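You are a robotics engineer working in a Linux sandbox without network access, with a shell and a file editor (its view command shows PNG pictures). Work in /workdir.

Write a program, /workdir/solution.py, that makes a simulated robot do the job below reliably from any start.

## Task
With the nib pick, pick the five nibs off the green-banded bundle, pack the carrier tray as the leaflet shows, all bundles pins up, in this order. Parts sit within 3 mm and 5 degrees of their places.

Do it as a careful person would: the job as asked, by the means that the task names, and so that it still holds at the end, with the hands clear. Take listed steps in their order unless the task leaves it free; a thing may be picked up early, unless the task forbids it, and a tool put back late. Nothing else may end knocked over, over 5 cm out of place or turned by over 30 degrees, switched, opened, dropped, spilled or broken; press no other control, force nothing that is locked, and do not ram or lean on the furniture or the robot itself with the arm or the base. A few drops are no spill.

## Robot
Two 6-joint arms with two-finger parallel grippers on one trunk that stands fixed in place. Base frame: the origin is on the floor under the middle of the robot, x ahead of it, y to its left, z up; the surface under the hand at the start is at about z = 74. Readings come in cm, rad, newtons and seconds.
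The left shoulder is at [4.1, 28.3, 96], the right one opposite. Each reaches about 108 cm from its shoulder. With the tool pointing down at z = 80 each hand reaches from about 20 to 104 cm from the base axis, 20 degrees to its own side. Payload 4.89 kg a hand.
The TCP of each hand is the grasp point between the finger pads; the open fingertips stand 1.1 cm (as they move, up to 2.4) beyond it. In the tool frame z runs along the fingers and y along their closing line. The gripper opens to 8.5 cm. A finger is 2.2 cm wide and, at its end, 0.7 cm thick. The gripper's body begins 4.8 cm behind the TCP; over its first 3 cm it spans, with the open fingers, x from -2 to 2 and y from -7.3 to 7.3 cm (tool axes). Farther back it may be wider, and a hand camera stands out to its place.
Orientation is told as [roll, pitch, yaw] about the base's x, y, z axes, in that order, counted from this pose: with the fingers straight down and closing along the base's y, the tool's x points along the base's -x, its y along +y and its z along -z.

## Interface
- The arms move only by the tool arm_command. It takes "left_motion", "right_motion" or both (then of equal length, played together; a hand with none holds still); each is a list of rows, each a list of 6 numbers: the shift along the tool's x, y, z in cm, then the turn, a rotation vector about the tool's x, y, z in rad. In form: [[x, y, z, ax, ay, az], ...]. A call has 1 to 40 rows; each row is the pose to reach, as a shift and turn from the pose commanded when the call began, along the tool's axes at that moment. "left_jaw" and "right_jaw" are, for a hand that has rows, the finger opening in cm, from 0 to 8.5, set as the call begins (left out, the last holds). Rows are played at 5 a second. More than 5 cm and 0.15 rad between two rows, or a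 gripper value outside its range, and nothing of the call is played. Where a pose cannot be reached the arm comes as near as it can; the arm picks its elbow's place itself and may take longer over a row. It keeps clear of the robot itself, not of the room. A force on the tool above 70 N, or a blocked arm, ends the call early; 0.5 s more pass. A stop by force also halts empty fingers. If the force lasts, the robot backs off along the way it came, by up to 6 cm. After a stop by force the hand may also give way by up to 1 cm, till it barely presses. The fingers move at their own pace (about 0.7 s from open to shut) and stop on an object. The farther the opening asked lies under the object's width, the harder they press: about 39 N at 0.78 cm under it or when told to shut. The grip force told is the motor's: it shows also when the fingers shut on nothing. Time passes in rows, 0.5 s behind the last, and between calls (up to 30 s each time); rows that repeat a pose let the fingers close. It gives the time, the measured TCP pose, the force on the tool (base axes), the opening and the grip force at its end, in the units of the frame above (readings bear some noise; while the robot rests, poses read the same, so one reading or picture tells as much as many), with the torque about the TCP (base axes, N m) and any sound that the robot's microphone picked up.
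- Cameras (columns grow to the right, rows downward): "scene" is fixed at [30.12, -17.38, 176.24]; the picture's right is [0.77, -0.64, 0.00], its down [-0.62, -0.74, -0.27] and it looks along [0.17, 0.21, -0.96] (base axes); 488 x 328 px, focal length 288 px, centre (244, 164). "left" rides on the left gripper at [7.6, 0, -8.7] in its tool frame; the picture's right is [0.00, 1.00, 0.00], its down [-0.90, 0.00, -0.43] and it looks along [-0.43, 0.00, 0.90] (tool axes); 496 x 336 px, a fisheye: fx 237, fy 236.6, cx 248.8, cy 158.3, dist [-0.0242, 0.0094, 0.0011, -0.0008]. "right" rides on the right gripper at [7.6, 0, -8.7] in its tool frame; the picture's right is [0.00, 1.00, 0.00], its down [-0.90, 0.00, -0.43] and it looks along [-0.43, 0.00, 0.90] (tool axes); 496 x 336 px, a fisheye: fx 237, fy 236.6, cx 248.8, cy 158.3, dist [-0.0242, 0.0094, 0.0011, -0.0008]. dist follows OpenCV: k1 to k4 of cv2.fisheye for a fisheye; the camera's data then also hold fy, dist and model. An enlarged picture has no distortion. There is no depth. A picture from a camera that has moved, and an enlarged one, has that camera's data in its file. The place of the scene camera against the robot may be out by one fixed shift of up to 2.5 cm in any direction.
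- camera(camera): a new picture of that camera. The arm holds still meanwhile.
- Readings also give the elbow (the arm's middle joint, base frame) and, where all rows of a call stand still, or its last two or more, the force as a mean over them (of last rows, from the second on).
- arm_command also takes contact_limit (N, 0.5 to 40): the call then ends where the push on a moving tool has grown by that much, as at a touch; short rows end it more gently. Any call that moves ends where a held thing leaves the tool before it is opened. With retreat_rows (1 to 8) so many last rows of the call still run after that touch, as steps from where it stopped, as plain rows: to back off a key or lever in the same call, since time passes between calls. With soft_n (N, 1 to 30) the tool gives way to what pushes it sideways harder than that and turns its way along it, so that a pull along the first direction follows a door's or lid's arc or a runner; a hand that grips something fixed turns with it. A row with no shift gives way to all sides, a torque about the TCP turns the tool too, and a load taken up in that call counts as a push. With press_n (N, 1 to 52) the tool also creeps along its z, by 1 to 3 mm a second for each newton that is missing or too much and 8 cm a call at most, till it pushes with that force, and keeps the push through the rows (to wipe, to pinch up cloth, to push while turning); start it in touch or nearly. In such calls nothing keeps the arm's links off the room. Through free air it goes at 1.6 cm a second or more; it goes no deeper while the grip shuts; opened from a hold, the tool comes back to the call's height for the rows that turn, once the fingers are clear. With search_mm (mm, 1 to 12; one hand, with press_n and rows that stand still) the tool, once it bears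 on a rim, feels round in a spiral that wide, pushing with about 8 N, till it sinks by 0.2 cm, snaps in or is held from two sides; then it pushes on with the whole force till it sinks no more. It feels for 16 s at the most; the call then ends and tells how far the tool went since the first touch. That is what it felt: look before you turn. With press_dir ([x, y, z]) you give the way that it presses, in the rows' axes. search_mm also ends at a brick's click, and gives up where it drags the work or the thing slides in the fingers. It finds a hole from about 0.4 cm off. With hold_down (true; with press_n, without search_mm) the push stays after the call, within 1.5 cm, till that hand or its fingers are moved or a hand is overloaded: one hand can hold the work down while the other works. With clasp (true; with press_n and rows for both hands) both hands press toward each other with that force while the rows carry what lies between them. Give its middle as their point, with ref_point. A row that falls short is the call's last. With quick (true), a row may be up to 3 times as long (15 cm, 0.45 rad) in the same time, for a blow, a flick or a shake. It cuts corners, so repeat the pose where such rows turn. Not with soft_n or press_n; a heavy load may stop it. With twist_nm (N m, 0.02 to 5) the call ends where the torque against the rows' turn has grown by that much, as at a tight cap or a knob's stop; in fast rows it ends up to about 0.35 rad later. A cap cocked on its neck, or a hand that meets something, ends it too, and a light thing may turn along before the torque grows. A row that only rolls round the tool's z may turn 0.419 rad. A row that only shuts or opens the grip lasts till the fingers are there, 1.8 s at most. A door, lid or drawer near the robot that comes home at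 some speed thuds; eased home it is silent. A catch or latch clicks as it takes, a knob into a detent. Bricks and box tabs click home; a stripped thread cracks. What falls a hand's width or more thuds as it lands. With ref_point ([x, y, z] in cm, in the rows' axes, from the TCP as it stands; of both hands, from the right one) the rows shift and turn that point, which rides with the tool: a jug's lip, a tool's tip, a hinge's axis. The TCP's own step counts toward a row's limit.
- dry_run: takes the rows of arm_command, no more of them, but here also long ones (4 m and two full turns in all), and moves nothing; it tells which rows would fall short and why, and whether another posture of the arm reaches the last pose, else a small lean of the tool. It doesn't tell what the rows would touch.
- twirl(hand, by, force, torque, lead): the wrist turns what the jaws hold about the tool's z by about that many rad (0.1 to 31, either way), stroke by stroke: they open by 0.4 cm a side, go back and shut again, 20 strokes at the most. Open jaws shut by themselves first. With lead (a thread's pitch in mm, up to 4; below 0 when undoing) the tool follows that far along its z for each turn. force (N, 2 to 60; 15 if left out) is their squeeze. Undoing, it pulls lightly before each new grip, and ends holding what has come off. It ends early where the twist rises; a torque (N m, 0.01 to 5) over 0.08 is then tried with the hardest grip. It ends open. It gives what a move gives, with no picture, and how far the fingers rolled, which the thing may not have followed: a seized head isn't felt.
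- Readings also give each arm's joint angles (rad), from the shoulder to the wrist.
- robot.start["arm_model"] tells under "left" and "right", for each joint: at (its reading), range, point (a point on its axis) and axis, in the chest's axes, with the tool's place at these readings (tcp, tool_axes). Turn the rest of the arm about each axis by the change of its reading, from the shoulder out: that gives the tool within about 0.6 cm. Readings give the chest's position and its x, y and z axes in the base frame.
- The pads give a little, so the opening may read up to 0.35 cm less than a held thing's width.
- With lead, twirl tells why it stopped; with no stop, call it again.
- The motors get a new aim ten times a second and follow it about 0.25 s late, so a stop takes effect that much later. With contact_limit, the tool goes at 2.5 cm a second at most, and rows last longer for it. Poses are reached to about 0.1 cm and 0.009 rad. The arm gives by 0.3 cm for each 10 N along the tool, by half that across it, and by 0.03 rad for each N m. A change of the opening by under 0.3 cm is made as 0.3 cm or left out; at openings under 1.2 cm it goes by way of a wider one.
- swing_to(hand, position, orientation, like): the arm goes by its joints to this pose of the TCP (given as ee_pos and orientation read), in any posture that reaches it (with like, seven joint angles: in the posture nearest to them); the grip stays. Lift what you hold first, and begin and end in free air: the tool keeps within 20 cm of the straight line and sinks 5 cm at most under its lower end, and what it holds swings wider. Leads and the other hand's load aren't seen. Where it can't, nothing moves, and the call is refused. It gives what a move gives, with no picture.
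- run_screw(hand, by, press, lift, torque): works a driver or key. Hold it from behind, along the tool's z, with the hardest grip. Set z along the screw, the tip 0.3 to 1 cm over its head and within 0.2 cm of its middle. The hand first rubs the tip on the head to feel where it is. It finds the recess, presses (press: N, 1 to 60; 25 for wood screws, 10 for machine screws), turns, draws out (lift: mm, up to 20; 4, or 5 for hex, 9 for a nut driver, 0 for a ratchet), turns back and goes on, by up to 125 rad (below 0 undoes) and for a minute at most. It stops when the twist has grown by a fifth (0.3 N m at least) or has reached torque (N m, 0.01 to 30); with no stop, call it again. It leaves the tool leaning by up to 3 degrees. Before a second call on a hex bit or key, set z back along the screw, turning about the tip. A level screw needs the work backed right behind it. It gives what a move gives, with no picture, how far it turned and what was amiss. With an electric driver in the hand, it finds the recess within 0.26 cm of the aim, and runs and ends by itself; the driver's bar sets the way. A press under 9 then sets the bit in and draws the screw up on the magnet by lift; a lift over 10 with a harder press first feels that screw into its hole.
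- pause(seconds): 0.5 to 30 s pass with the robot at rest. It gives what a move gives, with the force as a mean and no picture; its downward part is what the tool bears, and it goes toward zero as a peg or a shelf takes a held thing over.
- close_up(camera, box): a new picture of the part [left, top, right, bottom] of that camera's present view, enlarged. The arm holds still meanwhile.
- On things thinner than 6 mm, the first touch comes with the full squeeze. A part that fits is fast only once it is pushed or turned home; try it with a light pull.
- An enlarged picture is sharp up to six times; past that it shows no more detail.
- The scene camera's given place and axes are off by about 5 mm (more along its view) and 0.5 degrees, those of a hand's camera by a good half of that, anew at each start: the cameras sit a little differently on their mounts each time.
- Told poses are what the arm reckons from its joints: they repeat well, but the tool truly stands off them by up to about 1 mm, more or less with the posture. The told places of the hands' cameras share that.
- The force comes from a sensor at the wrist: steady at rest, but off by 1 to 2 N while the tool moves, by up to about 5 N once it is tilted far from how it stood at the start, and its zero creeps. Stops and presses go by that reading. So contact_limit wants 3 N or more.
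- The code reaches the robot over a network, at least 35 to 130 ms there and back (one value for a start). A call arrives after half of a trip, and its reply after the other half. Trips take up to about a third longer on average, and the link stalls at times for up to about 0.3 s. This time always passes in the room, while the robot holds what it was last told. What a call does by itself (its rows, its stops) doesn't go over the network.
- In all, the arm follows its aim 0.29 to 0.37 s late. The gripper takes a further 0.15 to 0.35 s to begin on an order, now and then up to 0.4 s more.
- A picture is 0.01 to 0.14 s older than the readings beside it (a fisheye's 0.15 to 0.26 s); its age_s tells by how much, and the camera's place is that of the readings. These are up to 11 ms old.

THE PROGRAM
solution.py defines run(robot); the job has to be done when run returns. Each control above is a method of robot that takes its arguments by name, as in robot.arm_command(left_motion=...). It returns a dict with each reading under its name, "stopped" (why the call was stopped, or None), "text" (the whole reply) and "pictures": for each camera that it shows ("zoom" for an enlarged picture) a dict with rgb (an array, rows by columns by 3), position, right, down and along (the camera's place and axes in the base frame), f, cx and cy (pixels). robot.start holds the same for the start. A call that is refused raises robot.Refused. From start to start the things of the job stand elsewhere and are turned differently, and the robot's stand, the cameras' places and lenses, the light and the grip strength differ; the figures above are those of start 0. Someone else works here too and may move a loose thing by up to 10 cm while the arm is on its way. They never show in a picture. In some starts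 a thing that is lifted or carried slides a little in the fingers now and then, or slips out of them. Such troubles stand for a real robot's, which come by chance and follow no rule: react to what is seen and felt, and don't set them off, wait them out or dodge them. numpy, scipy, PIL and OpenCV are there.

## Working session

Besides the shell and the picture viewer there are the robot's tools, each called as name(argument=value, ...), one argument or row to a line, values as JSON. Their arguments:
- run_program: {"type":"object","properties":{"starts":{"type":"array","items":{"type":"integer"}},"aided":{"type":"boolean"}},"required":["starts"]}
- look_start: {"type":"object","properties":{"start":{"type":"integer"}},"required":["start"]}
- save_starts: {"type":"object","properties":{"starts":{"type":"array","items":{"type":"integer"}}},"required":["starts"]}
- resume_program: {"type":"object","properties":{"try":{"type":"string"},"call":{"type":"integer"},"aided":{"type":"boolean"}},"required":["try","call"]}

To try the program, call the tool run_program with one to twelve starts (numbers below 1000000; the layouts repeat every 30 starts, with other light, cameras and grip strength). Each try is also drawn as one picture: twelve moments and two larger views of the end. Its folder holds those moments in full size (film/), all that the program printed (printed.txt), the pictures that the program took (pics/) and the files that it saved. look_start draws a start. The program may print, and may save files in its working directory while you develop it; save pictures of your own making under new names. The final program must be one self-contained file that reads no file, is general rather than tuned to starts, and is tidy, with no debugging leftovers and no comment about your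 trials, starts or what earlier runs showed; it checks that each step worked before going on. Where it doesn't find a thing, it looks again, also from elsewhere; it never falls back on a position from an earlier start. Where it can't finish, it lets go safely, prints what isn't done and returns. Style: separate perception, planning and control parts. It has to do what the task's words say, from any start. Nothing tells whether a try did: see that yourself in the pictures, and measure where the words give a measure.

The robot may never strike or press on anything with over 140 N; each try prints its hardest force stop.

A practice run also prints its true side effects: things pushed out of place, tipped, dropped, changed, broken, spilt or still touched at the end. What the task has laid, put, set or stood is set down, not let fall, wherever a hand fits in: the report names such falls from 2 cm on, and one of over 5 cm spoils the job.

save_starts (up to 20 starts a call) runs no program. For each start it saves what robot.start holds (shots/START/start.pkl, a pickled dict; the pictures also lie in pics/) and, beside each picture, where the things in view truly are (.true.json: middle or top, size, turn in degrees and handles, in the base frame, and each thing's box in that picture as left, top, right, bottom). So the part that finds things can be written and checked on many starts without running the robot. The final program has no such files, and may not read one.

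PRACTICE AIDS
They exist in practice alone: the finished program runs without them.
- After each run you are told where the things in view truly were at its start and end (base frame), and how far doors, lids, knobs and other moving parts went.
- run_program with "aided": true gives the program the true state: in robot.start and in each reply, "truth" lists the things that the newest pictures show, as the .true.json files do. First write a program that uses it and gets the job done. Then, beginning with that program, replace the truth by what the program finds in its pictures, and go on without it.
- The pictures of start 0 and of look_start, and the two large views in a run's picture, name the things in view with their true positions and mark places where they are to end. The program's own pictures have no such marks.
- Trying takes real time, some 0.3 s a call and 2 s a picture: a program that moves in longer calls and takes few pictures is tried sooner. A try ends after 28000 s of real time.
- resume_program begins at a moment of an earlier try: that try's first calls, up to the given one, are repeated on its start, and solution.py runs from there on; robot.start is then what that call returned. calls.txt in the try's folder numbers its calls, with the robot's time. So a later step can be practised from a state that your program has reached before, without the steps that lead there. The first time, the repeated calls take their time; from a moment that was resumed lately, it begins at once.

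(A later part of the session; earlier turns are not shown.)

run_program(
  starts=[51,52,30,31,34,35,39,42,43,48,57,58],
  aided=true,
)

```text
start 51: the program ran to its end; ended at 489 s after 164 calls; force stops 0; side effects: none; picture: runs/024_start51/film.png
truly, at the start (base frame, cm): nib pick middle [48.0, -6.2, 75.7], turned -90.0 degrees; green-banded bundle middle [53.9, 2.7, 76.0], turned 169.0 degrees; carrier tray middle [75.3, 4.3, 76.2], turned 18.0 degrees; slotted divider middle [66.9, 24.0, 76.3], turned -90.0 degrees; slotted divider middle [70.3, 24.0, 76.3], turned -90.0 degrees; slotted divider middle [73.7, 24.0, 76.3], turned -90.0 degrees; slotted divider middle [77.1, 24.0, 76.3], turned -90.0 degrees; picked tube bundle middle [48.6, 34.5, 76.3], turned -83.0 degrees; picked tube bundle middle [56.3, 34.8, 77.7], turned -48.0 degrees; picked tube bundle middle [48.9, 24.1, 76.3], turned 84.0 degrees; picked tube bundle middle [56.7, 24.4, 76.3], turned -90.0 degrees; picked tube bundle middle [48.6, -25.0, 77.7], turned 79.0 degrees; picked tube bundle middle [56.3, -23.8, 76.3], turned 102.0 degrees; picked tube bundle middle [50.2, -35.2, 76.3], turned -78.0 degrees; picked tube bundle middle [57.9, -34.0, 77.7], turned -161.0 degrees; dust hood middle [76.9, -16.5, 77.2], turned 90.0 degrees
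truly, at the end (base frame, cm): nib pick middle [48.0, -6.2, 75.7], turned -90.0 degrees; green-banded bundle middle [53.9, 2.7, 76.0], turned 169.0 degrees; carrier tray middle [75.3, 4.3, 76.2], turned 18.0 degrees; slotted divider middle [76.1, 1.9, 76.3], turned -162.0 degrees; slotted divider middle [74.3, 7.5, 80.2], turned -158.0 degrees; slotted divider middle [73.7, 24.0, 76.3], turned -90.0 degrees; slotted divider middle [77.1, 24.2, 76.3], turned -90.0 degrees; picked tube bundle middle [48.6, 34.5, 76.3], turned -83.0 degrees; picked tube bundle middle [56.3, 34.8, 77.7], turned -48.0 degrees; picked tube bundle middle [48.9, 24.1, 76.3], turned 84.0 degrees; picked tube bundle middle [56.7, 24.4, 76.3], turned -90.0 degrees; picked tube bundle middle [48.6, -25.0, 77.7], turned 79.0 degrees; picked tube bundle middle [56.3, -23.8, 76.3], turned 102.0 degrees; picked tube bundle middle [50.2, -35.2, 76.3], turned -78.0 degrees; picked tube bundle middle [57.9, -34.0, 77.7], turned -161.0 degrees; dust hood middle [76.9, -16.5, 77.2], turned 90.0 degrees
[193 c89] Could not yet fit the dividers: the divider slipped out of the left hand.
[273 c109] Could not yet fit the dividers: a divider stood the wrong way up.
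[278 c110] Could not yet fit the dividers: the left hand was stopped on its way: fell short.
[326 c122] Could not yet fit the dividers: a divider stood the wrong way up.
[489 c164] Not done: fit the dividers; put the green bundle in the middle; pack the eight other bundles; fit the hood; leave the pick on its rest
[489 c164] real 856 cpu 152

start 52: the program ran to its end; ended at 1434 s after 610 calls; force stops 0; side effects: none; picture: runs/024_start52/film.png
truly, at the start (base frame, cm): nib pick middle [58.0, -1.2, 75.7], turned -90.0 degrees; green-banded bundle middle [56.2, 9.3, 76.0], turned -178.0 degrees; carrier tray middle [76.8, 2.3, 76.2], turned 10.0 degrees; slotted divider middle [76.9, 29.0, 76.3], turned -90.0 degrees; slotted divider middle [80.3, 29.0, 76.3], turned -90.0 degrees; slotted divider middle [83.7, 29.0, 76.3], turned -90.0 degrees; slotted divider middle [87.1, 29.0, 76.3], turned -90.0 degrees; picked tube bundle middle [59.9, 38.5, 76.3], turned -83.0 degrees; picked tube bundle middle [67.6, 39.0, 77.7], turned -47.0 degrees; picked tube bundle middle [60.4, 28.2, 76.3], turned 85.0 degrees; picked tube bundle middle [68.2, 28.5, 76.3], turned -90.0 degrees; picked tube bundle middle [63.4, -22.2, 77.7], turned 70.0 degrees; picked tube bundle middle [71.3, -22.0, 76.3], turned 93.0 degrees; picked tube bundle middle [63.5, -32.5, 76.3], turned -87.0 degrees; picked tube bundle middle [71.4, -32.4, 77.7], turned -170.0 degrees; dust hood middle [89.1, -21.7, 77.2], turned 177.0 degrees
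truly, at the end (base frame, cm): nib pick middle [58.0, -1.2, 75.7], turned -90.0 degrees; green-banded bundle middle [76.6, 2.7, 77.8], turned -32.0 degrees; carrier tray middle [76.6, 2.5, 76.2], turned 8.0 degrees; slotted divider middle [77.0, 0.1, 76.3], turned -172.0 degrees; slotted divider middle [76.2, 5.0, 76.3], turned -172.0 degrees; slotted divider middle [79.1, 2.9, 76.3], turned 98.0 degrees; slotted divider middle [74.1, 2.2, 76.3], turned 98.0 degrees; picked tube bundle middle [75.9, 7.5, 77.8], turned -33.0 degrees; picked tube bundle middle [80.7, 8.3, 77.8], turned -67.0 degrees; picked tube bundle middle [71.0, 6.8, 77.8], turned -34.0 degrees; picked tube bundle middle [81.5, 3.1, 77.8], turned 114.0 degrees; picked tube bundle middle [82.2, -1.7, 77.8], turned -30.0 degrees; picked tube bundle middle [76.0, -11.1, 76.1], turned 22.0 degrees; picked tube bundle middle [77.3, -2.4, 77.8], turned 59.0 degrees; picked tube bundle middle [72.3, -3.1, 77.8], turned -110.0 degrees; dust hood middle [89.1, -21.7, 77.2], turned 177.0 degrees
[354 c169] Could not yet pack the eight other bundles: the bundle slipped out of the left hand.
[425 c204] Could not yet pack the eight other bundles: the bundle slipped out of the left hand.
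[530 c253] Could not yet pack the eight other bundles: the bundle slipped out of the left hand.
[667 c314] Could not yet pack the eight other bundles: the bundle slipped out of the left hand.
[1434 c610] Not done: pack the eight other bundles; fit the hood; leave the pick on its rest
[1434 c610] real 2340 cpu 286

start 30: the program ran to its end; ended at 832 s after 369 calls; force stops 0; side effects: none; picture: runs/024_start30/film.png
truly, at the start (base frame, cm): nib pick middle [48.0, -6.2, 75.7], turned -90.0 degrees; green-banded bundle middle [46.0, 9.0, 76.0], turned 159.0 degrees; carrier tray middle [70.9, -1.4, 76.2], turned 40.0 degrees; slotted divider middle [66.9, 24.0, 76.3], turned -90.0 degrees; slotted divider middle [70.3, 24.0, 76.3], turned -90.0 degrees; slotted divider middle [73.7, 24.0, 76.3], turned -90.0 degrees; slotted divider middle [77.1, 24.0, 76.3], turned -90.0 degrees; picked tube bundle middle [49.3, 32.6, 76.3], turned -79.0 degrees; picked tube bundle middle [57.0, 33.5, 77.7], turned -44.0 degrees; picked tube bundle middle [50.5, 22.2, 76.3], turned 88.0 degrees; picked tube bundle middle [58.2, 23.1, 76.3], turned -86.0 degrees; picked tube bundle middle [47.8, -28.4, 77.7], turned 74.0 degrees; picked tube bundle middle [55.6, -27.8, 76.3], turned 97.0 degrees; picked tube bundle middle [48.5, -38.7, 76.3], turned -83.0 degrees; picked tube bundle middle [56.3, -38.2, 77.7], turned -166.0 degrees; dust hood middle [75.1, -26.3, 77.2], turned -83.0 degrees
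truly, at the end (base frame, cm): nib pick middle [48.0, -6.2, 75.7], turned -90.0 degrees; green-banded bundle middle [70.8, -1.4, 77.8], turned -3.0 degrees; carrier tray middle [70.9, -1.4, 76.2], turned 40.0 degrees; slotted divider middle [72.5, -3.3, 76.3], turned 41.0 degrees; slotted divider middle [69.3, 0.5, 76.3], turned 41.0 degrees; slotted divider middle [72.8, 0.2, 76.3], turned 130.0 degrees; slotted divider middle [69.0, -3.1, 76.3], turned 131.0 degrees; picked tube bundle middle [51.7, 27.3, 76.2], turned 72.0 degrees; picked tube bundle middle [71.4, 5.7, 77.8], turned -44.0 degrees; picked tube bundle middle [67.5, 2.4, 77.8], turned -2.0 degrees; picked tube bundle middle [59.2, 23.1, 76.3], turned 155.0 degrees; picked tube bundle middle [47.8, -28.4, 77.7], turned 74.0 degrees; picked tube bundle middle [55.6, -27.8, 76.3], turned 97.0 degrees; picked tube bundle middle [48.5, -38.7, 76.3], turned -83.0 degrees; picked tube bundle middle [56.3, -38.2, 77.7], turned -166.0 degrees; dust hood middle [75.1, -26.3, 77.2], turned -83.0 degrees
[185 c88] Could not yet fit the dividers: the divider slipped out of the left hand.
[429 c179] Could not yet fit the dividers: the divider slipped out of the left hand.
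[685 c297] Could not yet pack the eight other bundles: the bundle slipped out of the left hand.
[711 c308] Could not yet pack the eight other bundles: the bundle is not where it was.
[832 c369] Not done: pack the eight other bundles; fit the hood; leave the pick on its rest
[832 c369] real 1362 cpu 148

start 31: the program ran to its end; ended at 1805 s after 779 calls; force stops 0; side effects: none; picture: runs/024_start31/film.png
truly, at the start (base frame, cm): nib pick middle [58.0, -6.2, 75.7], turned -90.0 degrees; green-banded bundle middle [56.7, 8.4, 76.0], turned 176.0 degrees; carrier tray middle [78.8, 2.1, 76.2], turned -99.0 degrees; slotted divider middle [76.9, 24.0, 76.3], turned -90.0 degrees; slotted divider middle [80.3, 24.0, 76.3], turned -90.0 degrees; slotted divider middle [83.7, 24.0, 76.3], turned -90.0 degrees; slotted divider middle [87.1, 24.0, 76.3], turned -90.0 degrees; picked tube bundle middle [58.7, 33.5, 76.3], turned -85.0 degrees; picked tube bundle middle [66.4, 33.7, 77.7], turned -49.0 degrees; picked tube bundle middle [58.8, 23.1, 76.3], turned 83.0 degrees; picked tube bundle middle [66.6, 23.2, 76.3], turned -91.0 degrees; picked tube bundle middle [58.0, -23.9, 77.7], turned 68.0 degrees; picked tube bundle middle [65.8, -24.1, 76.3], turned 91.0 degrees; picked tube bundle middle [57.7, -34.2, 76.3], turned -89.0 degrees; picked tube bundle middle [65.5, -34.5, 77.7], turned -172.0 degrees; dust hood middle [85.6, -31.8, 77.2], turned -44.0 degrees
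truly, at the end (base frame, cm): nib pick middle [58.0, -6.2, 75.7], turned -90.0 degrees; green-banded bundle middle [78.9, 2.2, 77.8], turned -60.0 degrees; carrier tray middle [78.9, 2.1, 76.2], turned -99.0 degrees; slotted divider middle [81.4, 1.8, 76.3], turned 81.0 degrees; slotted divider middle [76.4, 2.5, 76.3], turned 81.0 degrees; slotted divider middle [79.3, 4.6, 76.3], turned -9.0 degrees; slotted divider middle [78.5, -0.3, 76.3], turned 171.0 degrees; picked tube bundle middle [74.0, 2.9, 77.8], turned 157.0 degrees; picked tube bundle middle [74.8, 7.8, 77.8], turned -108.0 degrees; picked tube bundle middle [79.5, 7.1, 77.8], turned -56.0 degrees; picked tube bundle middle [84.7, 6.3, 77.8], turned -154.0 degrees; picked tube bundle middle [83.8, 1.3, 77.8], turned -115.0 degrees; picked tube bundle middle [73.1, -2.1, 77.8], turned 33.0 degrees; picked tube bundle middle [78.1, -2.9, 77.8], turned 30.0 degrees; picked tube bundle middle [83.0, -3.6, 77.8], turned 156.0 degrees; dust hood middle [78.9, 2.1, 80.5], turned 171.0 degrees
[240 c111] Could not yet fit the dividers: the divider slipped out of the left hand.
[383 c150] Could not yet fit the dividers: the fingers did not close on the divider.
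[803 c320] Could not yet pack the eight other bundles: the bundle slipped out of the left hand.
[944 c385] Could not yet pack the eight other bundles: the bundle slipped out of the left hand.
[1805 c779] The job is done.
[1805 c779] real 2938 cpu 310

start 34: the program ran to its end; ended at 1127 s after 387 calls; force stops 1, the hardest at 70 N; side effects: none; picture: runs/024_start34/film.png
truly, at the start (base frame, cm): nib pick middle [48.0, 3.8, 75.7], turned -90.0 degrees; green-banded bundle middle [52.0, 13.9, 76.0], turned -179.0 degrees; carrier tray middle [69.0, 8.8, 76.2], turned 63.0 degrees; slotted divider middle [66.9, 34.0, 76.3], turned -90.0 degrees; slotted divider middle [70.3, 34.0, 76.3], turned -90.0 degrees; slotted divider middle [73.7, 34.0, 76.3], turned -90.0 degrees; slotted divider middle [77.1, 34.0, 76.3], turned -90.0 degrees; picked tube bundle middle [47.8, 44.7, 76.3], turned -81.0 degrees; picked tube bundle middle [55.5, 45.3, 77.7], turned -46.0 degrees; picked tube bundle middle [48.6, 34.3, 76.3], turned 86.0 degrees; picked tube bundle middle [56.3, 34.9, 76.3], turned -88.0 degrees; picked tube bundle middle [49.4, -14.4, 77.7], turned 70.0 degrees; picked tube bundle middle [57.2, -14.3, 76.3], turned 93.0 degrees; picked tube bundle middle [49.4, -24.7, 76.3], turned -87.0 degrees; picked tube bundle middle [57.3, -24.7, 77.7], turned -170.0 degrees; dust hood middle [76.5, -24.2, 77.2], turned -113.0 degrees
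truly, at the end (base frame, cm): nib pick middle [48.0, 3.8, 75.7], turned -90.0 degrees; green-banded bundle middle [52.0, 13.9, 76.0], turned -179.0 degrees; carrier tray middle [69.0, 8.7, 76.2], turned 63.0 degrees; slotted divider middle [71.3, 7.5, 76.3], turned -117.0 degrees; slotted divider middle [64.9, 30.0, 76.4], turned -3.0 degrees; slotted divider middle [73.7, 34.0, 76.3], turned -90.0 degrees; slotted divider middle [77.1, 34.1, 76.3], turned -90.0 degrees; picked tube bundle middle [47.8, 44.7, 76.3], turned 173.0 degrees; picked tube bundle middle [55.5, 45.3, 77.7], turned -46.0 degrees; picked tube bundle middle [48.6, 34.3, 76.3], turned 152.0 degrees; picked tube bundle middle [56.3, 35.0, 76.3], turned 173.0 degrees; picked tube bundle middle [49.4, -14.4, 77.7], turned 70.0 degrees; picked tube bundle middle [57.2, -14.3, 76.3], turned 93.0 degrees; picked tube bundle middle [49.4, -24.7, 76.3], turned -87.0 degrees; picked tube bundle middle [57.3, -24.7, 77.7], turned -170.0 degrees; dust hood middle [76.5, -24.2, 77.2], turned -113.0 degrees
[320 c135] Could not yet fit the dividers: the divider does not go into its place.
[328 c137] Could not yet fit the dividers: the divider slipped out of the left hand.
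[410 c161] Could not yet fit the dividers: the divider slipped out of the left hand.
[461 c178] Could not yet fit the dividers: the divider slipped out of the left hand.
[1127 c387] Not done: fit the dividers; put the green bundle in the middle; pack the eight other bundles; fit the hood; leave the pick on its rest
[1127 c387] real 1982 cpu 444

start 35: the program ran to its end; ended at 1356 s after 630 calls; force stops 0; side effects: none; picture: runs/024_start35/film.png
truly, at the start (base frame, cm): nib pick middle [63.0, 3.8, 75.7], turned -90.0 degrees; green-banded bundle middle [70.0, 11.6, 76.0], turned 153.0 degrees; carrier tray middle [86.4, 11.9, 76.2], turned -22.0 degrees; slotted divider middle [81.9, 34.0, 76.3], turned -90.0 degrees; slotted divider middle [85.3, 34.0, 76.3], turned -90.0 degrees; slotted divider middle [88.7, 34.0, 76.3], turned -90.0 degrees; slotted divider middle [92.1, 34.0, 76.3], turned -90.0 degrees; picked tube bundle middle [65.6, 43.2, 76.3], turned -87.0 degrees; picked tube bundle middle [73.4, 43.1, 77.7], turned -51.0 degrees; picked tube bundle middle [65.4, 32.8, 76.3], turned 81.0 degrees; picked tube bundle middle [73.2, 32.7, 76.3], turned -94.0 degrees; picked tube bundle middle [63.1, -13.9, 77.7], turned 66.0 degrees; picked tube bundle middle [70.9, -14.4, 76.3], turned 89.0 degrees; picked tube bundle middle [62.4, -24.2, 76.3], turned -91.0 degrees; picked tube bundle middle [70.2, -24.8, 77.7], turned -174.0 degrees; dust hood middle [90.8, -14.8, 77.2], turned -92.0 degrees
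truly, at the end (base frame, cm): nib pick middle [63.0, 3.8, 75.7], turned -90.0 degrees; green-banded bundle middle [78.5, 5.9, 77.8], turned 14.0 degrees; carrier tray middle [78.5, 5.7, 76.2], turned -36.0 degrees; slotted divider middle [80.5, 4.3, 76.3], turned -126.0 degrees; slotted divider middle [76.4, 7.2, 76.3], turned -126.0 degrees; slotted divider middle [79.9, 7.8, 76.3], turned 144.0 degrees; slotted divider middle [77.0, 3.8, 76.3], turned 144.0 degrees; picked tube bundle middle [81.5, 9.8, 77.8], turned 15.0 degrees; picked tube bundle middle [77.3, 12.8, 77.8], turned -36.0 degrees; picked tube bundle middle [85.4, 6.7, 77.8], turned 86.0 degrees; picked tube bundle middle [74.3, 8.7, 77.8], turned 15.0 degrees; picked tube bundle middle [79.6, -1.4, 77.8], turned 72.0 degrees; picked tube bundle middle [82.5, 2.8, 77.8], turned 76.0 degrees; picked tube bundle middle [71.6, 4.5, 77.8], turned 159.0 degrees; picked tube bundle middle [75.4, 1.7, 77.8], turned -162.0 degrees; dust hood middle [78.6, 5.7, 80.5], turned 54.0 degrees
[172 c78] Could not yet fit the dividers: the green bundle slipped out of the left hand.
[516 c247] Could not yet pack the eight other bundles: the bundle slipped out of the left hand.
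[554 c265] Could not yet pack the eight other bundles: the bundle slipped out of the left hand.
[644 c306] Could not yet pack the eight other bundles: the bundle is not where it was.
[1356 c630] The job is done.
[1356 c630] real 2150 cpu 144

start 39: the program ran to its end; ended at 1677 s after 758 calls; force stops 0; side effects: none; picture: runs/024_start39/film.png
truly, at the start (base frame, cm): nib pick middle [58.0, -11.2, 75.7], turned -90.0 degrees; green-banded bundle middle [56.2, 3.8, 76.0], turned 141.0 degrees; carrier tray middle [77.7, -5.4, 76.2], turned 15.0 degrees; slotted divider middle [76.9, 19.0, 76.3], turned -90.0 degrees; slotted divider middle [80.3, 19.0, 76.3], turned -90.0 degrees; slotted divider middle [83.7, 19.0, 76.3], turned -90.0 degrees; slotted divider middle [87.1, 19.0, 76.3], turned -90.0 degrees; picked tube bundle middle [60.7, 33.4, 76.3], turned -92.0 degrees; picked tube bundle middle [68.5, 32.6, 77.7], turned -57.0 degrees; picked tube bundle middle [59.5, 23.1, 76.3], turned 75.0 degrees; picked tube bundle middle [67.2, 22.2, 76.3], turned -99.0 degrees; picked tube bundle middle [59.5, -31.6, 77.7], turned 69.0 degrees; picked tube bundle middle [67.3, -31.7, 76.3], turned 92.0 degrees; picked tube bundle middle [59.3, -41.9, 76.3], turned -88.0 degrees; picked tube bundle middle [67.1, -42.1, 77.7], turned -171.0 degrees; dust hood middle [86.8, -27.8, 77.2], turned -92.0 degrees
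truly, at the end (base frame, cm): nib pick middle [58.0, -11.2, 75.7], turned -90.0 degrees; green-banded bundle middle [77.6, -5.3, 77.8], turned -29.0 degrees; carrier tray middle [77.7, -5.4, 76.2], turned 15.0 degrees; slotted divider middle [78.3, -7.7, 76.3], turned 15.0 degrees; slotted divider middle [77.0, -3.0, 76.3], turned 15.0 degrees; slotted divider middle [80.1, -4.7, 76.3], turned 105.0 degrees; slotted divider middle [75.2, -6.0, 76.3], turned 105.0 degrees; picked tube bundle middle [71.6, -1.9, 77.8], turned -29.0 degrees; picked tube bundle middle [81.2, 0.9, 77.8], turned -85.0 degrees; picked tube bundle middle [76.2, -0.5, 77.8], turned -29.0 degrees; picked tube bundle middle [82.6, -3.9, 77.8], turned -102.0 degrees; picked tube bundle middle [74.2, -11.6, 77.8], turned 145.0 degrees; picked tube bundle middle [72.8, -6.8, 77.8], turned -151.0 degrees; picked tube bundle middle [83.8, -8.9, 77.8], turned 61.0 degrees; picked tube bundle middle [79.0, -10.2, 77.8], turned -170.0 degrees; dust hood middle [77.7, -5.4, 80.5], turned 15.0 degrees
[154 c68] Could not yet fit the dividers: the divider slipped out of the left hand.
[353 c149] Could not yet fit the dividers: the divider does not go into its place.
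[394 c166] Could not yet fit the dividers: the divider slipped out of the left hand.
[630 c275] Could not yet pack the eight other bundles: the bundle slipped out of the left hand.
[1677 c758] The job is done.
[1677 c758] real 2725 cpu 195

start 42: the program ran to its end; ended at 1155 s after 548 calls; force stops 0; side effects: none; picture: runs/024_start42/film.png
truly, at the start (base frame, cm): nib pick middle [58.0, -1.2, 75.7], turned -90.0 degrees; green-banded bundle middle [60.8, 10.0, 76.0], turned 159.0 degrees; carrier tray middle [77.3, 5.9, 76.2], turned -93.0 degrees; slotted divider middle [76.9, 29.0, 76.3], turned -90.0 degrees; slotted divider middle [80.3, 29.0, 76.3], turned -90.0 degrees; slotted divider middle [83.8, 29.5, 76.3], turned -90.0 degrees; slotted divider middle [87.1, 29.0, 76.3], turned -90.0 degrees; picked tube bundle middle [59.8, 39.0, 76.3], turned -81.0 degrees; picked tube bundle middle [67.5, 39.6, 77.7], turned -46.0 degrees; picked tube bundle middle [60.6, 28.6, 76.3], turned 86.0 degrees; picked tube bundle middle [68.4, 29.2, 76.3], turned -88.0 degrees; picked tube bundle middle [58.3, -20.8, 77.7], turned 70.0 degrees; picked tube bundle middle [66.1, -20.8, 76.3], turned 93.0 degrees; picked tube bundle middle [58.2, -31.2, 76.3], turned -87.0 degrees; picked tube bundle middle [66.1, -31.2, 77.7], turned -170.0 degrees; dust hood middle [83.4, -16.1, 77.2], turned -88.0 degrees
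truly, at the end (base frame, cm): nib pick middle [58.0, -1.2, 75.7], turned -90.0 degrees; green-banded bundle middle [76.2, 4.2, 77.8], turned 26.0 degrees; carrier tray middle [76.3, 4.3, 76.2], turned -93.0 degrees; slotted divider middle [76.2, 1.9, 76.3], turned -4.0 degrees; slotted divider middle [76.4, 6.8, 76.3], turned -3.0 degrees; slotted divider middle [78.8, 4.2, 76.3], turned -93.0 degrees; slotted divider middle [73.8, 4.5, 76.3], turned -93.0 degrees; picked tube bundle middle [76.6, 9.3, 77.8], turned -45.0 degrees; picked tube bundle middle [71.6, 9.8, 77.8], turned -89.0 degrees; picked tube bundle middle [81.4, 9.1, 77.8], turned -46.0 degrees; picked tube bundle middle [71.3, 4.7, 77.8], turned -44.0 degrees; picked tube bundle middle [76.1, -0.7, 77.8], turned 126.0 degrees; picked tube bundle middle [81.2, 4.1, 77.8], turned 28.0 degrees; picked tube bundle middle [70.9, -0.2, 77.8], turned 44.0 degrees; picked tube bundle middle [81.1, -0.8, 77.8], turned -125.0 degrees; dust hood middle [76.3, 4.4, 80.5], turned -3.0 degrees
[323 c154] Could not yet put the green bundle in the middle: the green bundle slipped out of the left hand.
[689 c331] Could not yet pack the eight other bundles: the bundle slipped out of the right hand.
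[760 c367] Could not yet pack the eight other bundles: the bundle slipped out of the right hand.
[863 c415] Could not yet pack the eight other bundles: the bundle slipped out of the right hand.
[1155 c548] The job is done.
[1155 c548] real 1837 cpu 100

start 43: the program ran to its end; ended at 1250 s after 615 calls; force stops 0; side effects: none; picture: runs/024_start43/film.png
truly, at the start (base frame, cm): nib pick middle [68.0, -1.2, 75.7], turned -90.0 degrees; green-banded bundle middle [66.4, 10.1, 76.0], turned 152.0 degrees; carrier tray middle [88.5, 3.0, 76.2], turned 92.0 degrees; slotted divider middle [85.5, 29.5, 75.9], turned -89.0 degrees; slotted divider middle [90.3, 29.0, 76.3], turned -90.0 degrees; slotted divider middle [93.7, 29.0, 76.3], turned -90.0 degrees; slotted divider middle [97.1, 29.0, 76.3], turned -90.0 degrees; picked tube bundle middle [67.9, 40.2, 76.3], turned -84.0 degrees; picked tube bundle middle [75.6, 40.5, 77.7], turned -49.0 degrees; picked tube bundle middle [68.1, 29.8, 76.3], turned 83.0 degrees; picked tube bundle middle [75.9, 30.0, 76.3], turned -91.0 degrees; picked tube bundle middle [70.2, -17.7, 77.7], turned 64.0 degrees; picked tube bundle middle [78.0, -18.4, 76.3], turned 87.0 degrees; picked tube bundle middle [69.2, -28.0, 76.3], turned -93.0 degrees; picked tube bundle middle [77.0, -28.7, 77.7], turned -176.0 degrees; dust hood middle [95.5, -18.4, 77.2], turned 99.0 degrees
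truly, at the end (base frame, cm): nib pick middle [68.0, -1.2, 75.7], turned -90.0 degrees; green-banded bundle middle [80.5, 1.5, 77.8], turned 98.0 degrees; carrier tray middle [80.4, 1.6, 76.2], turned 91.0 degrees; slotted divider middle [80.5, -0.9, 76.3], turned -178.0 degrees; slotted divider middle [80.4, 4.1, 76.3], turned -178.0 degrees; slotted divider middle [82.9, 1.7, 76.3], turned 92.0 degrees; slotted divider middle [77.9, 1.5, 76.3], turned 91.0 degrees; picked tube bundle middle [80.3, 6.7, 77.8], turned -117.0 degrees; picked tube bundle middle [75.3, 6.6, 77.8], turned -95.0 degrees; picked tube bundle middle [85.4, 6.8, 77.8], turned -117.0 degrees; picked tube bundle middle [85.4, 1.9, 77.8], turned -44.0 degrees; picked tube bundle middle [80.6, -3.4, 77.8], turned -171.0 degrees; picked tube bundle middle [75.3, 1.3, 77.8], turned 46.0 degrees; picked tube bundle middle [85.3, -3.5, 77.8], turned 46.0 degrees; picked tube bundle middle [75.5, -3.6, 77.8], turned -120.0 degrees; dust hood middle [80.4, 1.6, 80.5], turned 91.0 degrees
[325 c157] Could not yet put the green bundle in the middle: the green bundle slipped out of the left hand.
[456 c223] Could not yet pack the eight other bundles: the bundle slipped out of the left hand.
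[488 c239] Could not yet pack the eight other bundles: the bundle slipped out of the left hand.
[618 c301] Could not yet pack the eight other bundles: the bundle slipped out of the left hand.
[1250 c615] The job is done.
[1250 c615] real 1983 cpu 115

start 48: the program ran to its end; ended at 553 s after 206 calls; force stops 0; side effects: none; picture: runs/024_start48/film.png
truly, at the start (base frame, cm): nib pick middle [58.0, -6.2, 75.7], turned -90.0 degrees; green-banded bundle middle [63.8, 7.1, 76.0], turned -170.0 degrees; carrier tray middle [81.1, -4.9, 76.2], turned -71.0 degrees; slotted divider middle [90.7, 19.5, 75.9], turned -94.0 degrees; slotted divider middle [80.3, 24.0, 76.3], turned -90.0 degrees; slotted divider middle [83.7, 24.0, 76.3], turned -90.0 degrees; slotted divider middle [87.1, 24.0, 76.3], turned -90.0 degrees; picked tube bundle middle [57.8, 30.6, 76.3], turned -78.0 degrees; picked tube bundle middle [65.5, 31.7, 77.7], turned -43.0 degrees; picked tube bundle middle [59.1, 20.3, 76.3], turned 89.0 degrees; picked tube bundle middle [66.9, 21.3, 76.3], turned -85.0 degrees; picked tube bundle middle [59.2, -28.7, 77.7], turned 69.0 degrees; picked tube bundle middle [67.0, -28.8, 76.3], turned 92.0 degrees; picked tube bundle middle [59.1, -39.0, 76.3], turned -88.0 degrees; picked tube bundle middle [66.9, -39.1, 77.7], turned -171.0 degrees; dust hood middle [84.1, -29.8, 77.2], turned 81.0 degrees
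truly, at the end (base frame, cm): nib pick middle [58.0, -6.2, 75.7], turned -90.0 degrees; green-banded bundle middle [63.8, 7.1, 76.0], turned -170.0 degrees; carrier tray middle [78.1, -3.4, 76.2], turned -71.0 degrees; slotted divider middle [77.4, -1.1, 76.3], turned 19.0 degrees; slotted divider middle [79.0, -5.8, 76.3], turned 19.0 degrees; slotted divider middle [80.6, -2.6, 76.3], turned -71.0 degrees; slotted divider middle [73.8, 17.0, 75.6], turned -85.0 degrees; picked tube bundle middle [58.4, 30.0, 76.3], turned 176.0 degrees; picked tube bundle middle [67.0, 31.9, 77.7], turned -40.0 degrees; picked tube bundle middle [59.2, 20.2, 76.3], turned 167.0 degrees; picked tube bundle middle [66.9, 21.2, 76.3], turned -175.0 degrees; picked tube bundle middle [59.2, -28.7, 77.7], turned 69.0 degrees; picked tube bundle middle [67.0, -28.8, 76.3], turned 92.0 degrees; picked tube bundle middle [59.1, -39.0, 76.3], turned -88.0 degrees; picked tube bundle middle [66.9, -39.1, 77.7], turned -171.0 degrees; dust hood middle [84.1, -29.8, 77.2], turned 81.0 degrees
[182 c83] Could not yet fit the dividers: the divider slipped out of the left hand.
[331 c150] Could not yet fit the dividers: the divider is not where it was.
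[379 c167] Could not yet fit the dividers: the divider slipped out of the left hand.
[436 c182] Could not yet fit the dividers: the left hand was stopped on its way: stopped in row 10 (left hand): the arm was blocked (forearm on something outside); the commanded pose is now the measured one.
[553 c206] Not done: fit the dividers; put the green bundle in the middle; pack the eight other bundles; fit the hood; leave the pick on its rest
[553 c206] real 1021 cpu 119

start 57: the program ran to its end; ended at 1130 s after 536 calls; force stops 0; side effects: none; picture: runs/024_start57/film.png
truly, at the start (base frame, cm): nib pick middle [63.0, -11.2, 75.7], turned -90.0 degrees; green-banded bundle middle [62.1, -0.8, 76.0], turned -172.0 degrees; carrier tray middle [78.6, -4.2, 76.2], turned -90.0 degrees; slotted divider middle [81.9, 19.0, 76.3], turned -90.0 degrees; slotted divider middle [85.3, 19.0, 76.3], turned -90.0 degrees; slotted divider middle [88.7, 19.0, 76.3], turned -90.0 degrees; slotted divider middle [92.1, 19.0, 76.3], turned -90.0 degrees; picked tube bundle middle [65.9, 25.4, 76.3], turned -88.0 degrees; picked tube bundle middle [73.6, 25.1, 77.7], turned -53.0 degrees; picked tube bundle middle [65.4, 15.1, 76.3], turned 79.0 degrees; picked tube bundle middle [73.2, 14.7, 76.3], turned -95.0 degrees; picked tube bundle middle [64.6, -27.6, 77.7], turned 65.0 degrees; picked tube bundle middle [72.4, -28.2, 76.3], turned 88.0 degrees; picked tube bundle middle [63.7, -37.9, 76.3], turned -92.0 degrees; picked tube bundle middle [71.6, -38.6, 77.7], turned -175.0 degrees; dust hood middle [89.8, -24.4, 77.2], turned 98.0 degrees
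truly, at the end (base frame, cm): nib pick middle [63.0, -11.2, 75.7], turned -90.0 degrees; green-banded bundle middle [76.4, -3.9, 77.8], turned -44.0 degrees; carrier tray middle [76.5, -4.0, 76.2], turned -89.0 degrees; slotted divider middle [76.6, -6.5, 76.3], turned 1.0 degrees; slotted divider middle [76.5, -1.5, 76.3], turned 1.0 degrees; slotted divider middle [79.0, -4.0, 76.3], turned -89.0 degrees; slotted divider middle [74.1, -4.1, 76.3], turned -89.0 degrees; picked tube bundle middle [76.4, 1.1, 77.8], turned -44.0 degrees; picked tube bundle middle [81.5, 1.1, 77.8], turned -104.0 degrees; picked tube bundle middle [71.6, 0.9, 77.8], turned 171.0 degrees; picked tube bundle middle [81.4, -3.9, 77.8], turned -45.0 degrees; picked tube bundle middle [71.6, -9.3, 77.8], turned 110.0 degrees; picked tube bundle middle [71.5, -4.2, 77.8], turned 45.0 degrees; picked tube bundle middle [81.6, -9.2, 77.8], turned 46.0 degrees; picked tube bundle middle [76.6, -9.1, 77.8], turned -131.0 degrees; dust hood middle [76.5, -4.1, 80.5], turned -179.0 degrees
[364 c182] Could not yet pack the eight other bundles: the bundle slipped out of the left hand.
[465 c231] Could not yet pack the eight other bundles: the bundle slipped out of the left hand.
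[648 c316] Could not yet pack the eight other bundles: the bundle slipped out of the right hand.
[917 c435] Could not yet pack the eight other bundles: the bundle is not where it was.
[1130 c536] The job is done.
[1130 c536] real 1849 cpu 122

start 58: the program ran to its end; ended at 1213 s after 419 calls; force stops 0; side effects: none; picture: runs/024_start58/film.png
truly, at the start (base frame, cm): nib pick middle [58.0, -1.2, 75.7], turned -90.0 degrees; green-banded bundle middle [65.3, 4.6, 76.0], turned 168.0 degrees; carrier tray middle [82.6, 4.7, 76.2], turned -101.0 degrees; slotted divider middle [76.9, 29.0, 76.3], turned -90.0 degrees; slotted divider middle [91.7, 25.1, 75.9], turned -91.0 degrees; slotted divider middle [83.7, 29.0, 76.3], turned -90.0 degrees; slotted divider middle [87.1, 29.0, 76.3], turned -90.0 degrees; picked tube bundle middle [60.1, 37.3, 76.3], turned -85.0 degrees; picked tube bundle middle [67.9, 37.4, 77.7], turned -50.0 degrees; picked tube bundle middle [60.2, 26.9, 76.3], turned 82.0 degrees; picked tube bundle middle [68.0, 26.9, 76.3], turned -92.0 degrees; picked tube bundle middle [59.2, -23.5, 77.7], turned 69.0 degrees; picked tube bundle middle [67.0, -23.6, 76.3], turned 92.0 degrees; picked tube bundle middle [58.9, -33.8, 76.3], turned -88.0 degrees; picked tube bundle middle [66.8, -34.0, 77.7], turned -171.0 degrees; dust hood middle [83.7, -21.6, 77.2], turned -89.0 degrees
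truly, at the end (base frame, cm): nib pick middle [58.0, -1.2, 75.7], turned -90.0 degrees; green-banded bundle middle [65.3, 4.6, 76.0], turned 168.0 degrees; carrier tray middle [78.9, 1.8, 76.2], turned -101.0 degrees; slotted divider middle [81.3, 1.4, 76.3], turned -101.0 degrees; slotted divider middle [76.4, 2.3, 76.3], turned 79.0 degrees; slotted divider middle [79.4, 4.3, 76.3], turned 169.0 degrees; slotted divider middle [80.8, 17.6, 75.1], turned -57.0 degrees; picked tube bundle middle [60.1, 37.3, 76.3], turned -85.0 degrees; picked tube bundle middle [67.9, 37.4, 77.7], turned -50.0 degrees; picked tube bundle middle [60.2, 26.9, 76.3], turned 82.0 degrees; picked tube bundle middle [68.0, 26.9, 76.3], turned -92.0 degrees; picked tube bundle middle [59.2, -23.5, 77.7], turned 69.0 degrees; picked tube bundle middle [67.0, -23.6, 76.3], turned 92.0 degrees; picked tube bundle middle [58.9, -33.8, 76.3], turned -88.0 degrees; picked tube bundle middle [66.8, -34.0, 77.7], turned -171.0 degrees; dust hood middle [83.7, -21.6, 77.2], turned -89.0 degrees
[224 c101] Could not yet fit the dividers: the divider slipped out of the left hand.
[549 c192] Could not yet fit the dividers: the divider is not where it was.
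[580 c202] Could not yet fit the dividers: the divider is not where it was.
[646 c230] Could not yet fit the dividers: the divider is not where it was.
[1213 c419] Not done: fit the dividers; put the green bundle in the middle; pack the eight other bundles; fit the hood; leave the pick on its rest
[1213 c419] real 2216 cpu 526
```

```bash
cd /workdir && cat tmp/brief.sh; grep -v "^\[.*\] fallen" runs/024_start51/log.txt | cut -c1-260 | awk -F'[[ ]' '$2>=185' | head -70
```

```text
#!/bin/sh
# brief.sh RUN : the main events of a run
for d in /workdir/runs/$1*; do echo "== $d"; grep -E "STEP|Could|  at |lowered|misfit|set down|tray goal|pressed|done|fell short|ound|slipped" $d/log.txt | sed -E 's/ +/ /g; s/^\[([0-9]+) c([0-9]+) v([0-9]+)\] (lowered|misfit|set down|pressed)/\4/; s/set down ([a-z ]+)\[[^]]*\]/down \1/; s/lowered /L /; s/misfit [a-z ]+/m/; s/(bundle|divider) //; s/joints allow.*//' | cut -c1-170 | awk '{ if ($0 ~ /^\[/) printf "\n%s ", $0; else printf "%s; ", $0 }'; echo; done
[185 c85 v31] gap 0.28
[193 c89 v31] Could not yet fit the dividers: the divider slipped out of the left hand.
[193 c89 v31]   at persist:2625 > pack_dividers:2722 > seat:2473 > hover:2459 > travel:2042 > dropping_fly:2878
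[213 c97 v35] round divider LEVEL STEREO
[213 c97 v35] looked for divider [74.477  6.633 76.   ] 0.0 [([77.2, 23.9, 76.1], 0), ([76.0, 1.9, 76.3], 0), ([73.7, 24.1, 76.1], 0)]
[242 c105 v39] round divider LEVEL [75.3  8.1 76.1] t180 (err 4.27 t3) STEREO
[242 c105 v39] looked for divider [82.477  6.633 76.   ] 0.0 [([75.3, 8.1, 76.1], 0), ([76.0, 1.9, 76.3], 0)]
[242 c105 v39] rake [77.158 23.903 80.379] [5.203 2.988 0.   ]
[264 c107 v39]    reply left stopped in row 12 (left hand): CONTACT [ 0.023 -0.022 -1.031] [0.  0.5 1.2] 0.0 []
[273 c109 v39] Could not yet fit the dividers: a divider stood the wrong way up.
[273 c109 v39]   at persist:2625 > pack_dividers:2720
[278 c110 v39]    reply left fell short [-0.613  0.099  4.131] [0.  0.2 0. ] 8.52 left joints allow a turn about the tool's z of: [2.967, -2.967]
[278 c110 v39] Could not yet fit the dividers: the left hand was stopped on its way: fell short.
[278 c110 v39]   at persist:2624 > restore_order:2643 > find_lost:2260 > find:2233 > look:2191 > travel:2042 > dropping_fly:2866 > fly:2031
[294 c118 v43] round divider LEVEL [77.3 24.1 76.1] t180 (err 0.26 t175) STEREO
[294 c118 v43] looked for divider [82.361 26.891 76.   ] 0.0 [([77.3, 24.1, 76.1], 0), ([73.7, 24.1, 76.1], 0)]
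[294 c118 v43] rake [77.327 24.096 80.379] [5.204 2.986 0.   ]
[317 c120 v43]    reply left stopped in row 11 (left hand): CONTACT [ 0.006 -0.003 -1.02 ] [0.1 0.2 1.2] 0.0 []
[326 c122 v43] Could not yet fit the dividers: a divider stood the wrong way up.
[326 c122 v43]   at persist:2625 > pack_dividers:2720
[330 c123 v43]    reply left fell short [-0.622 -0.052  4.19 ] [ 0.4  0.5 -0.3] 8.52 left joints allow a turn about the tool's z of: [2.967, -2.967]
[330 c123 v43] Could not yet fit the dividers: the left hand was stopped on its way: fell short.
[330 c123 v43]   at persist:2624 > restore_order:2643 > find_lost:2260 > find:2233 > look:2191 > travel:2042 > dropping_fly:2866 > fly:2031
[348 c131 v47] round divider LEVEL [77.  24.1 76.1] t180 (err 0.21 t180) STEREO
[348 c131 v47] looked for divider [82.531 27.082 76.   ] 0.0 [([77.0, 24.1, 76.1], 0), ([73.7, 24.1, 76.1], 0)]
[348 c131 v47] rake [77.041 24.075 80.379] [6.933 3.992 0.   ]
[366 c133 v47]    reply left stopped in row 11 (left hand): CONTACT [-0.025 -0.059 -1.001] [0.4 0.7 1.1] 0.0 []
[377 c136 v47] Could not yet fit the dividers: a divider stood the wrong way up.
[377 c136 v47]   at persist:2625 > pack_dividers:2720
[382 c137 v47]    reply left fell short [-0.515  0.053  4.237] [0.1 0.3 0. ] 8.52 left joints allow a turn about the tool's z of: [2.967, -2.967]
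[382 c137 v47] Could not yet fit the dividers: the left hand was stopped on its way: fell short.
[382 c137 v47]   at persist:2624 > restore_order:2643 > find_lost:2260 > find:2233 > look:2191 > travel:2042 > dropping_fly:2866 > fly:2031
[401 c145 v51] round divider LEVEL [77.  24.3 76.1] t180 (err 0.30 t180) STEREO
[401 c145 v51] looked for divider [83.974 28.067 76.   ] 0.0 [([77.0, 24.3, 76.1], 0), ([73.7, 24.1, 76.1], 0)]
[401 c145 v51] rake [77.017 24.302 80.379] [6.939 3.98  0.   ]
[423 c147 v51]    reply left stopped in row 11 (left hand): CONTACT [ 0.062 -0.003 -1.021] [0.  1.1 1.4] 0.0 []
[434 c150 v51] Could not yet fit the dividers: a divider stood the wrong way up.
[434 c150 v51]   at persist:2625 > pack_dividers:2720
[438 c151 v51]    reply left fell short [-0.609  0.048  4.273] [-0.1  1.  -0.1] 8.52 left joints allow a turn about the tool's z of: [2.967, -2.967]
[438 c151 v51] Could not yet fit the dividers: the left hand was stopped on its way: fell short.
[438 c151 v51]   at persist:2624 > restore_order:2643 > find_lost:2260 > find:2233 > look:2191 > travel:2042 > dropping_fly:2866 > fly:2031
[455 c159 v55] round divider LEVEL [77.3 24.4 76.1] t180 (err 0.32 t175) STEREO
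[455 c159 v55] looked for divider [83.956 28.282 76.   ] 0.0 [([77.3, 24.4, 76.1], 0), ([73.7, 24.1, 76.1], 0)]
[455 c159 v55] rake [77.337 24.408 80.379] [5.206 2.984 0.   ]
[475 c161 v55]    reply left stopped in row 11 (left hand): CONTACT [-0.022 -0.033 -1.011] [0.3 0.7 1.3] 0.0 []
[483 c163 v55] Could not yet fit the dividers: a divider stood the wrong way up.
[483 c163 v55]   at persist:2625 > pack_dividers:2720
[489 c164 v55]    reply left fell short [ 0.02 -0.22  3.83] [0.5 0.7 0. ] 0.0 left joints allow a turn about the tool's z of: [2.618, -3.316]
[489 c164 v55] Not done: fit the dividers; put the green bundle in the middle; pack the eight other bundles; fit the hood; leave the pick on its rest
[489 c164 v55] real 856 cpu 152
```

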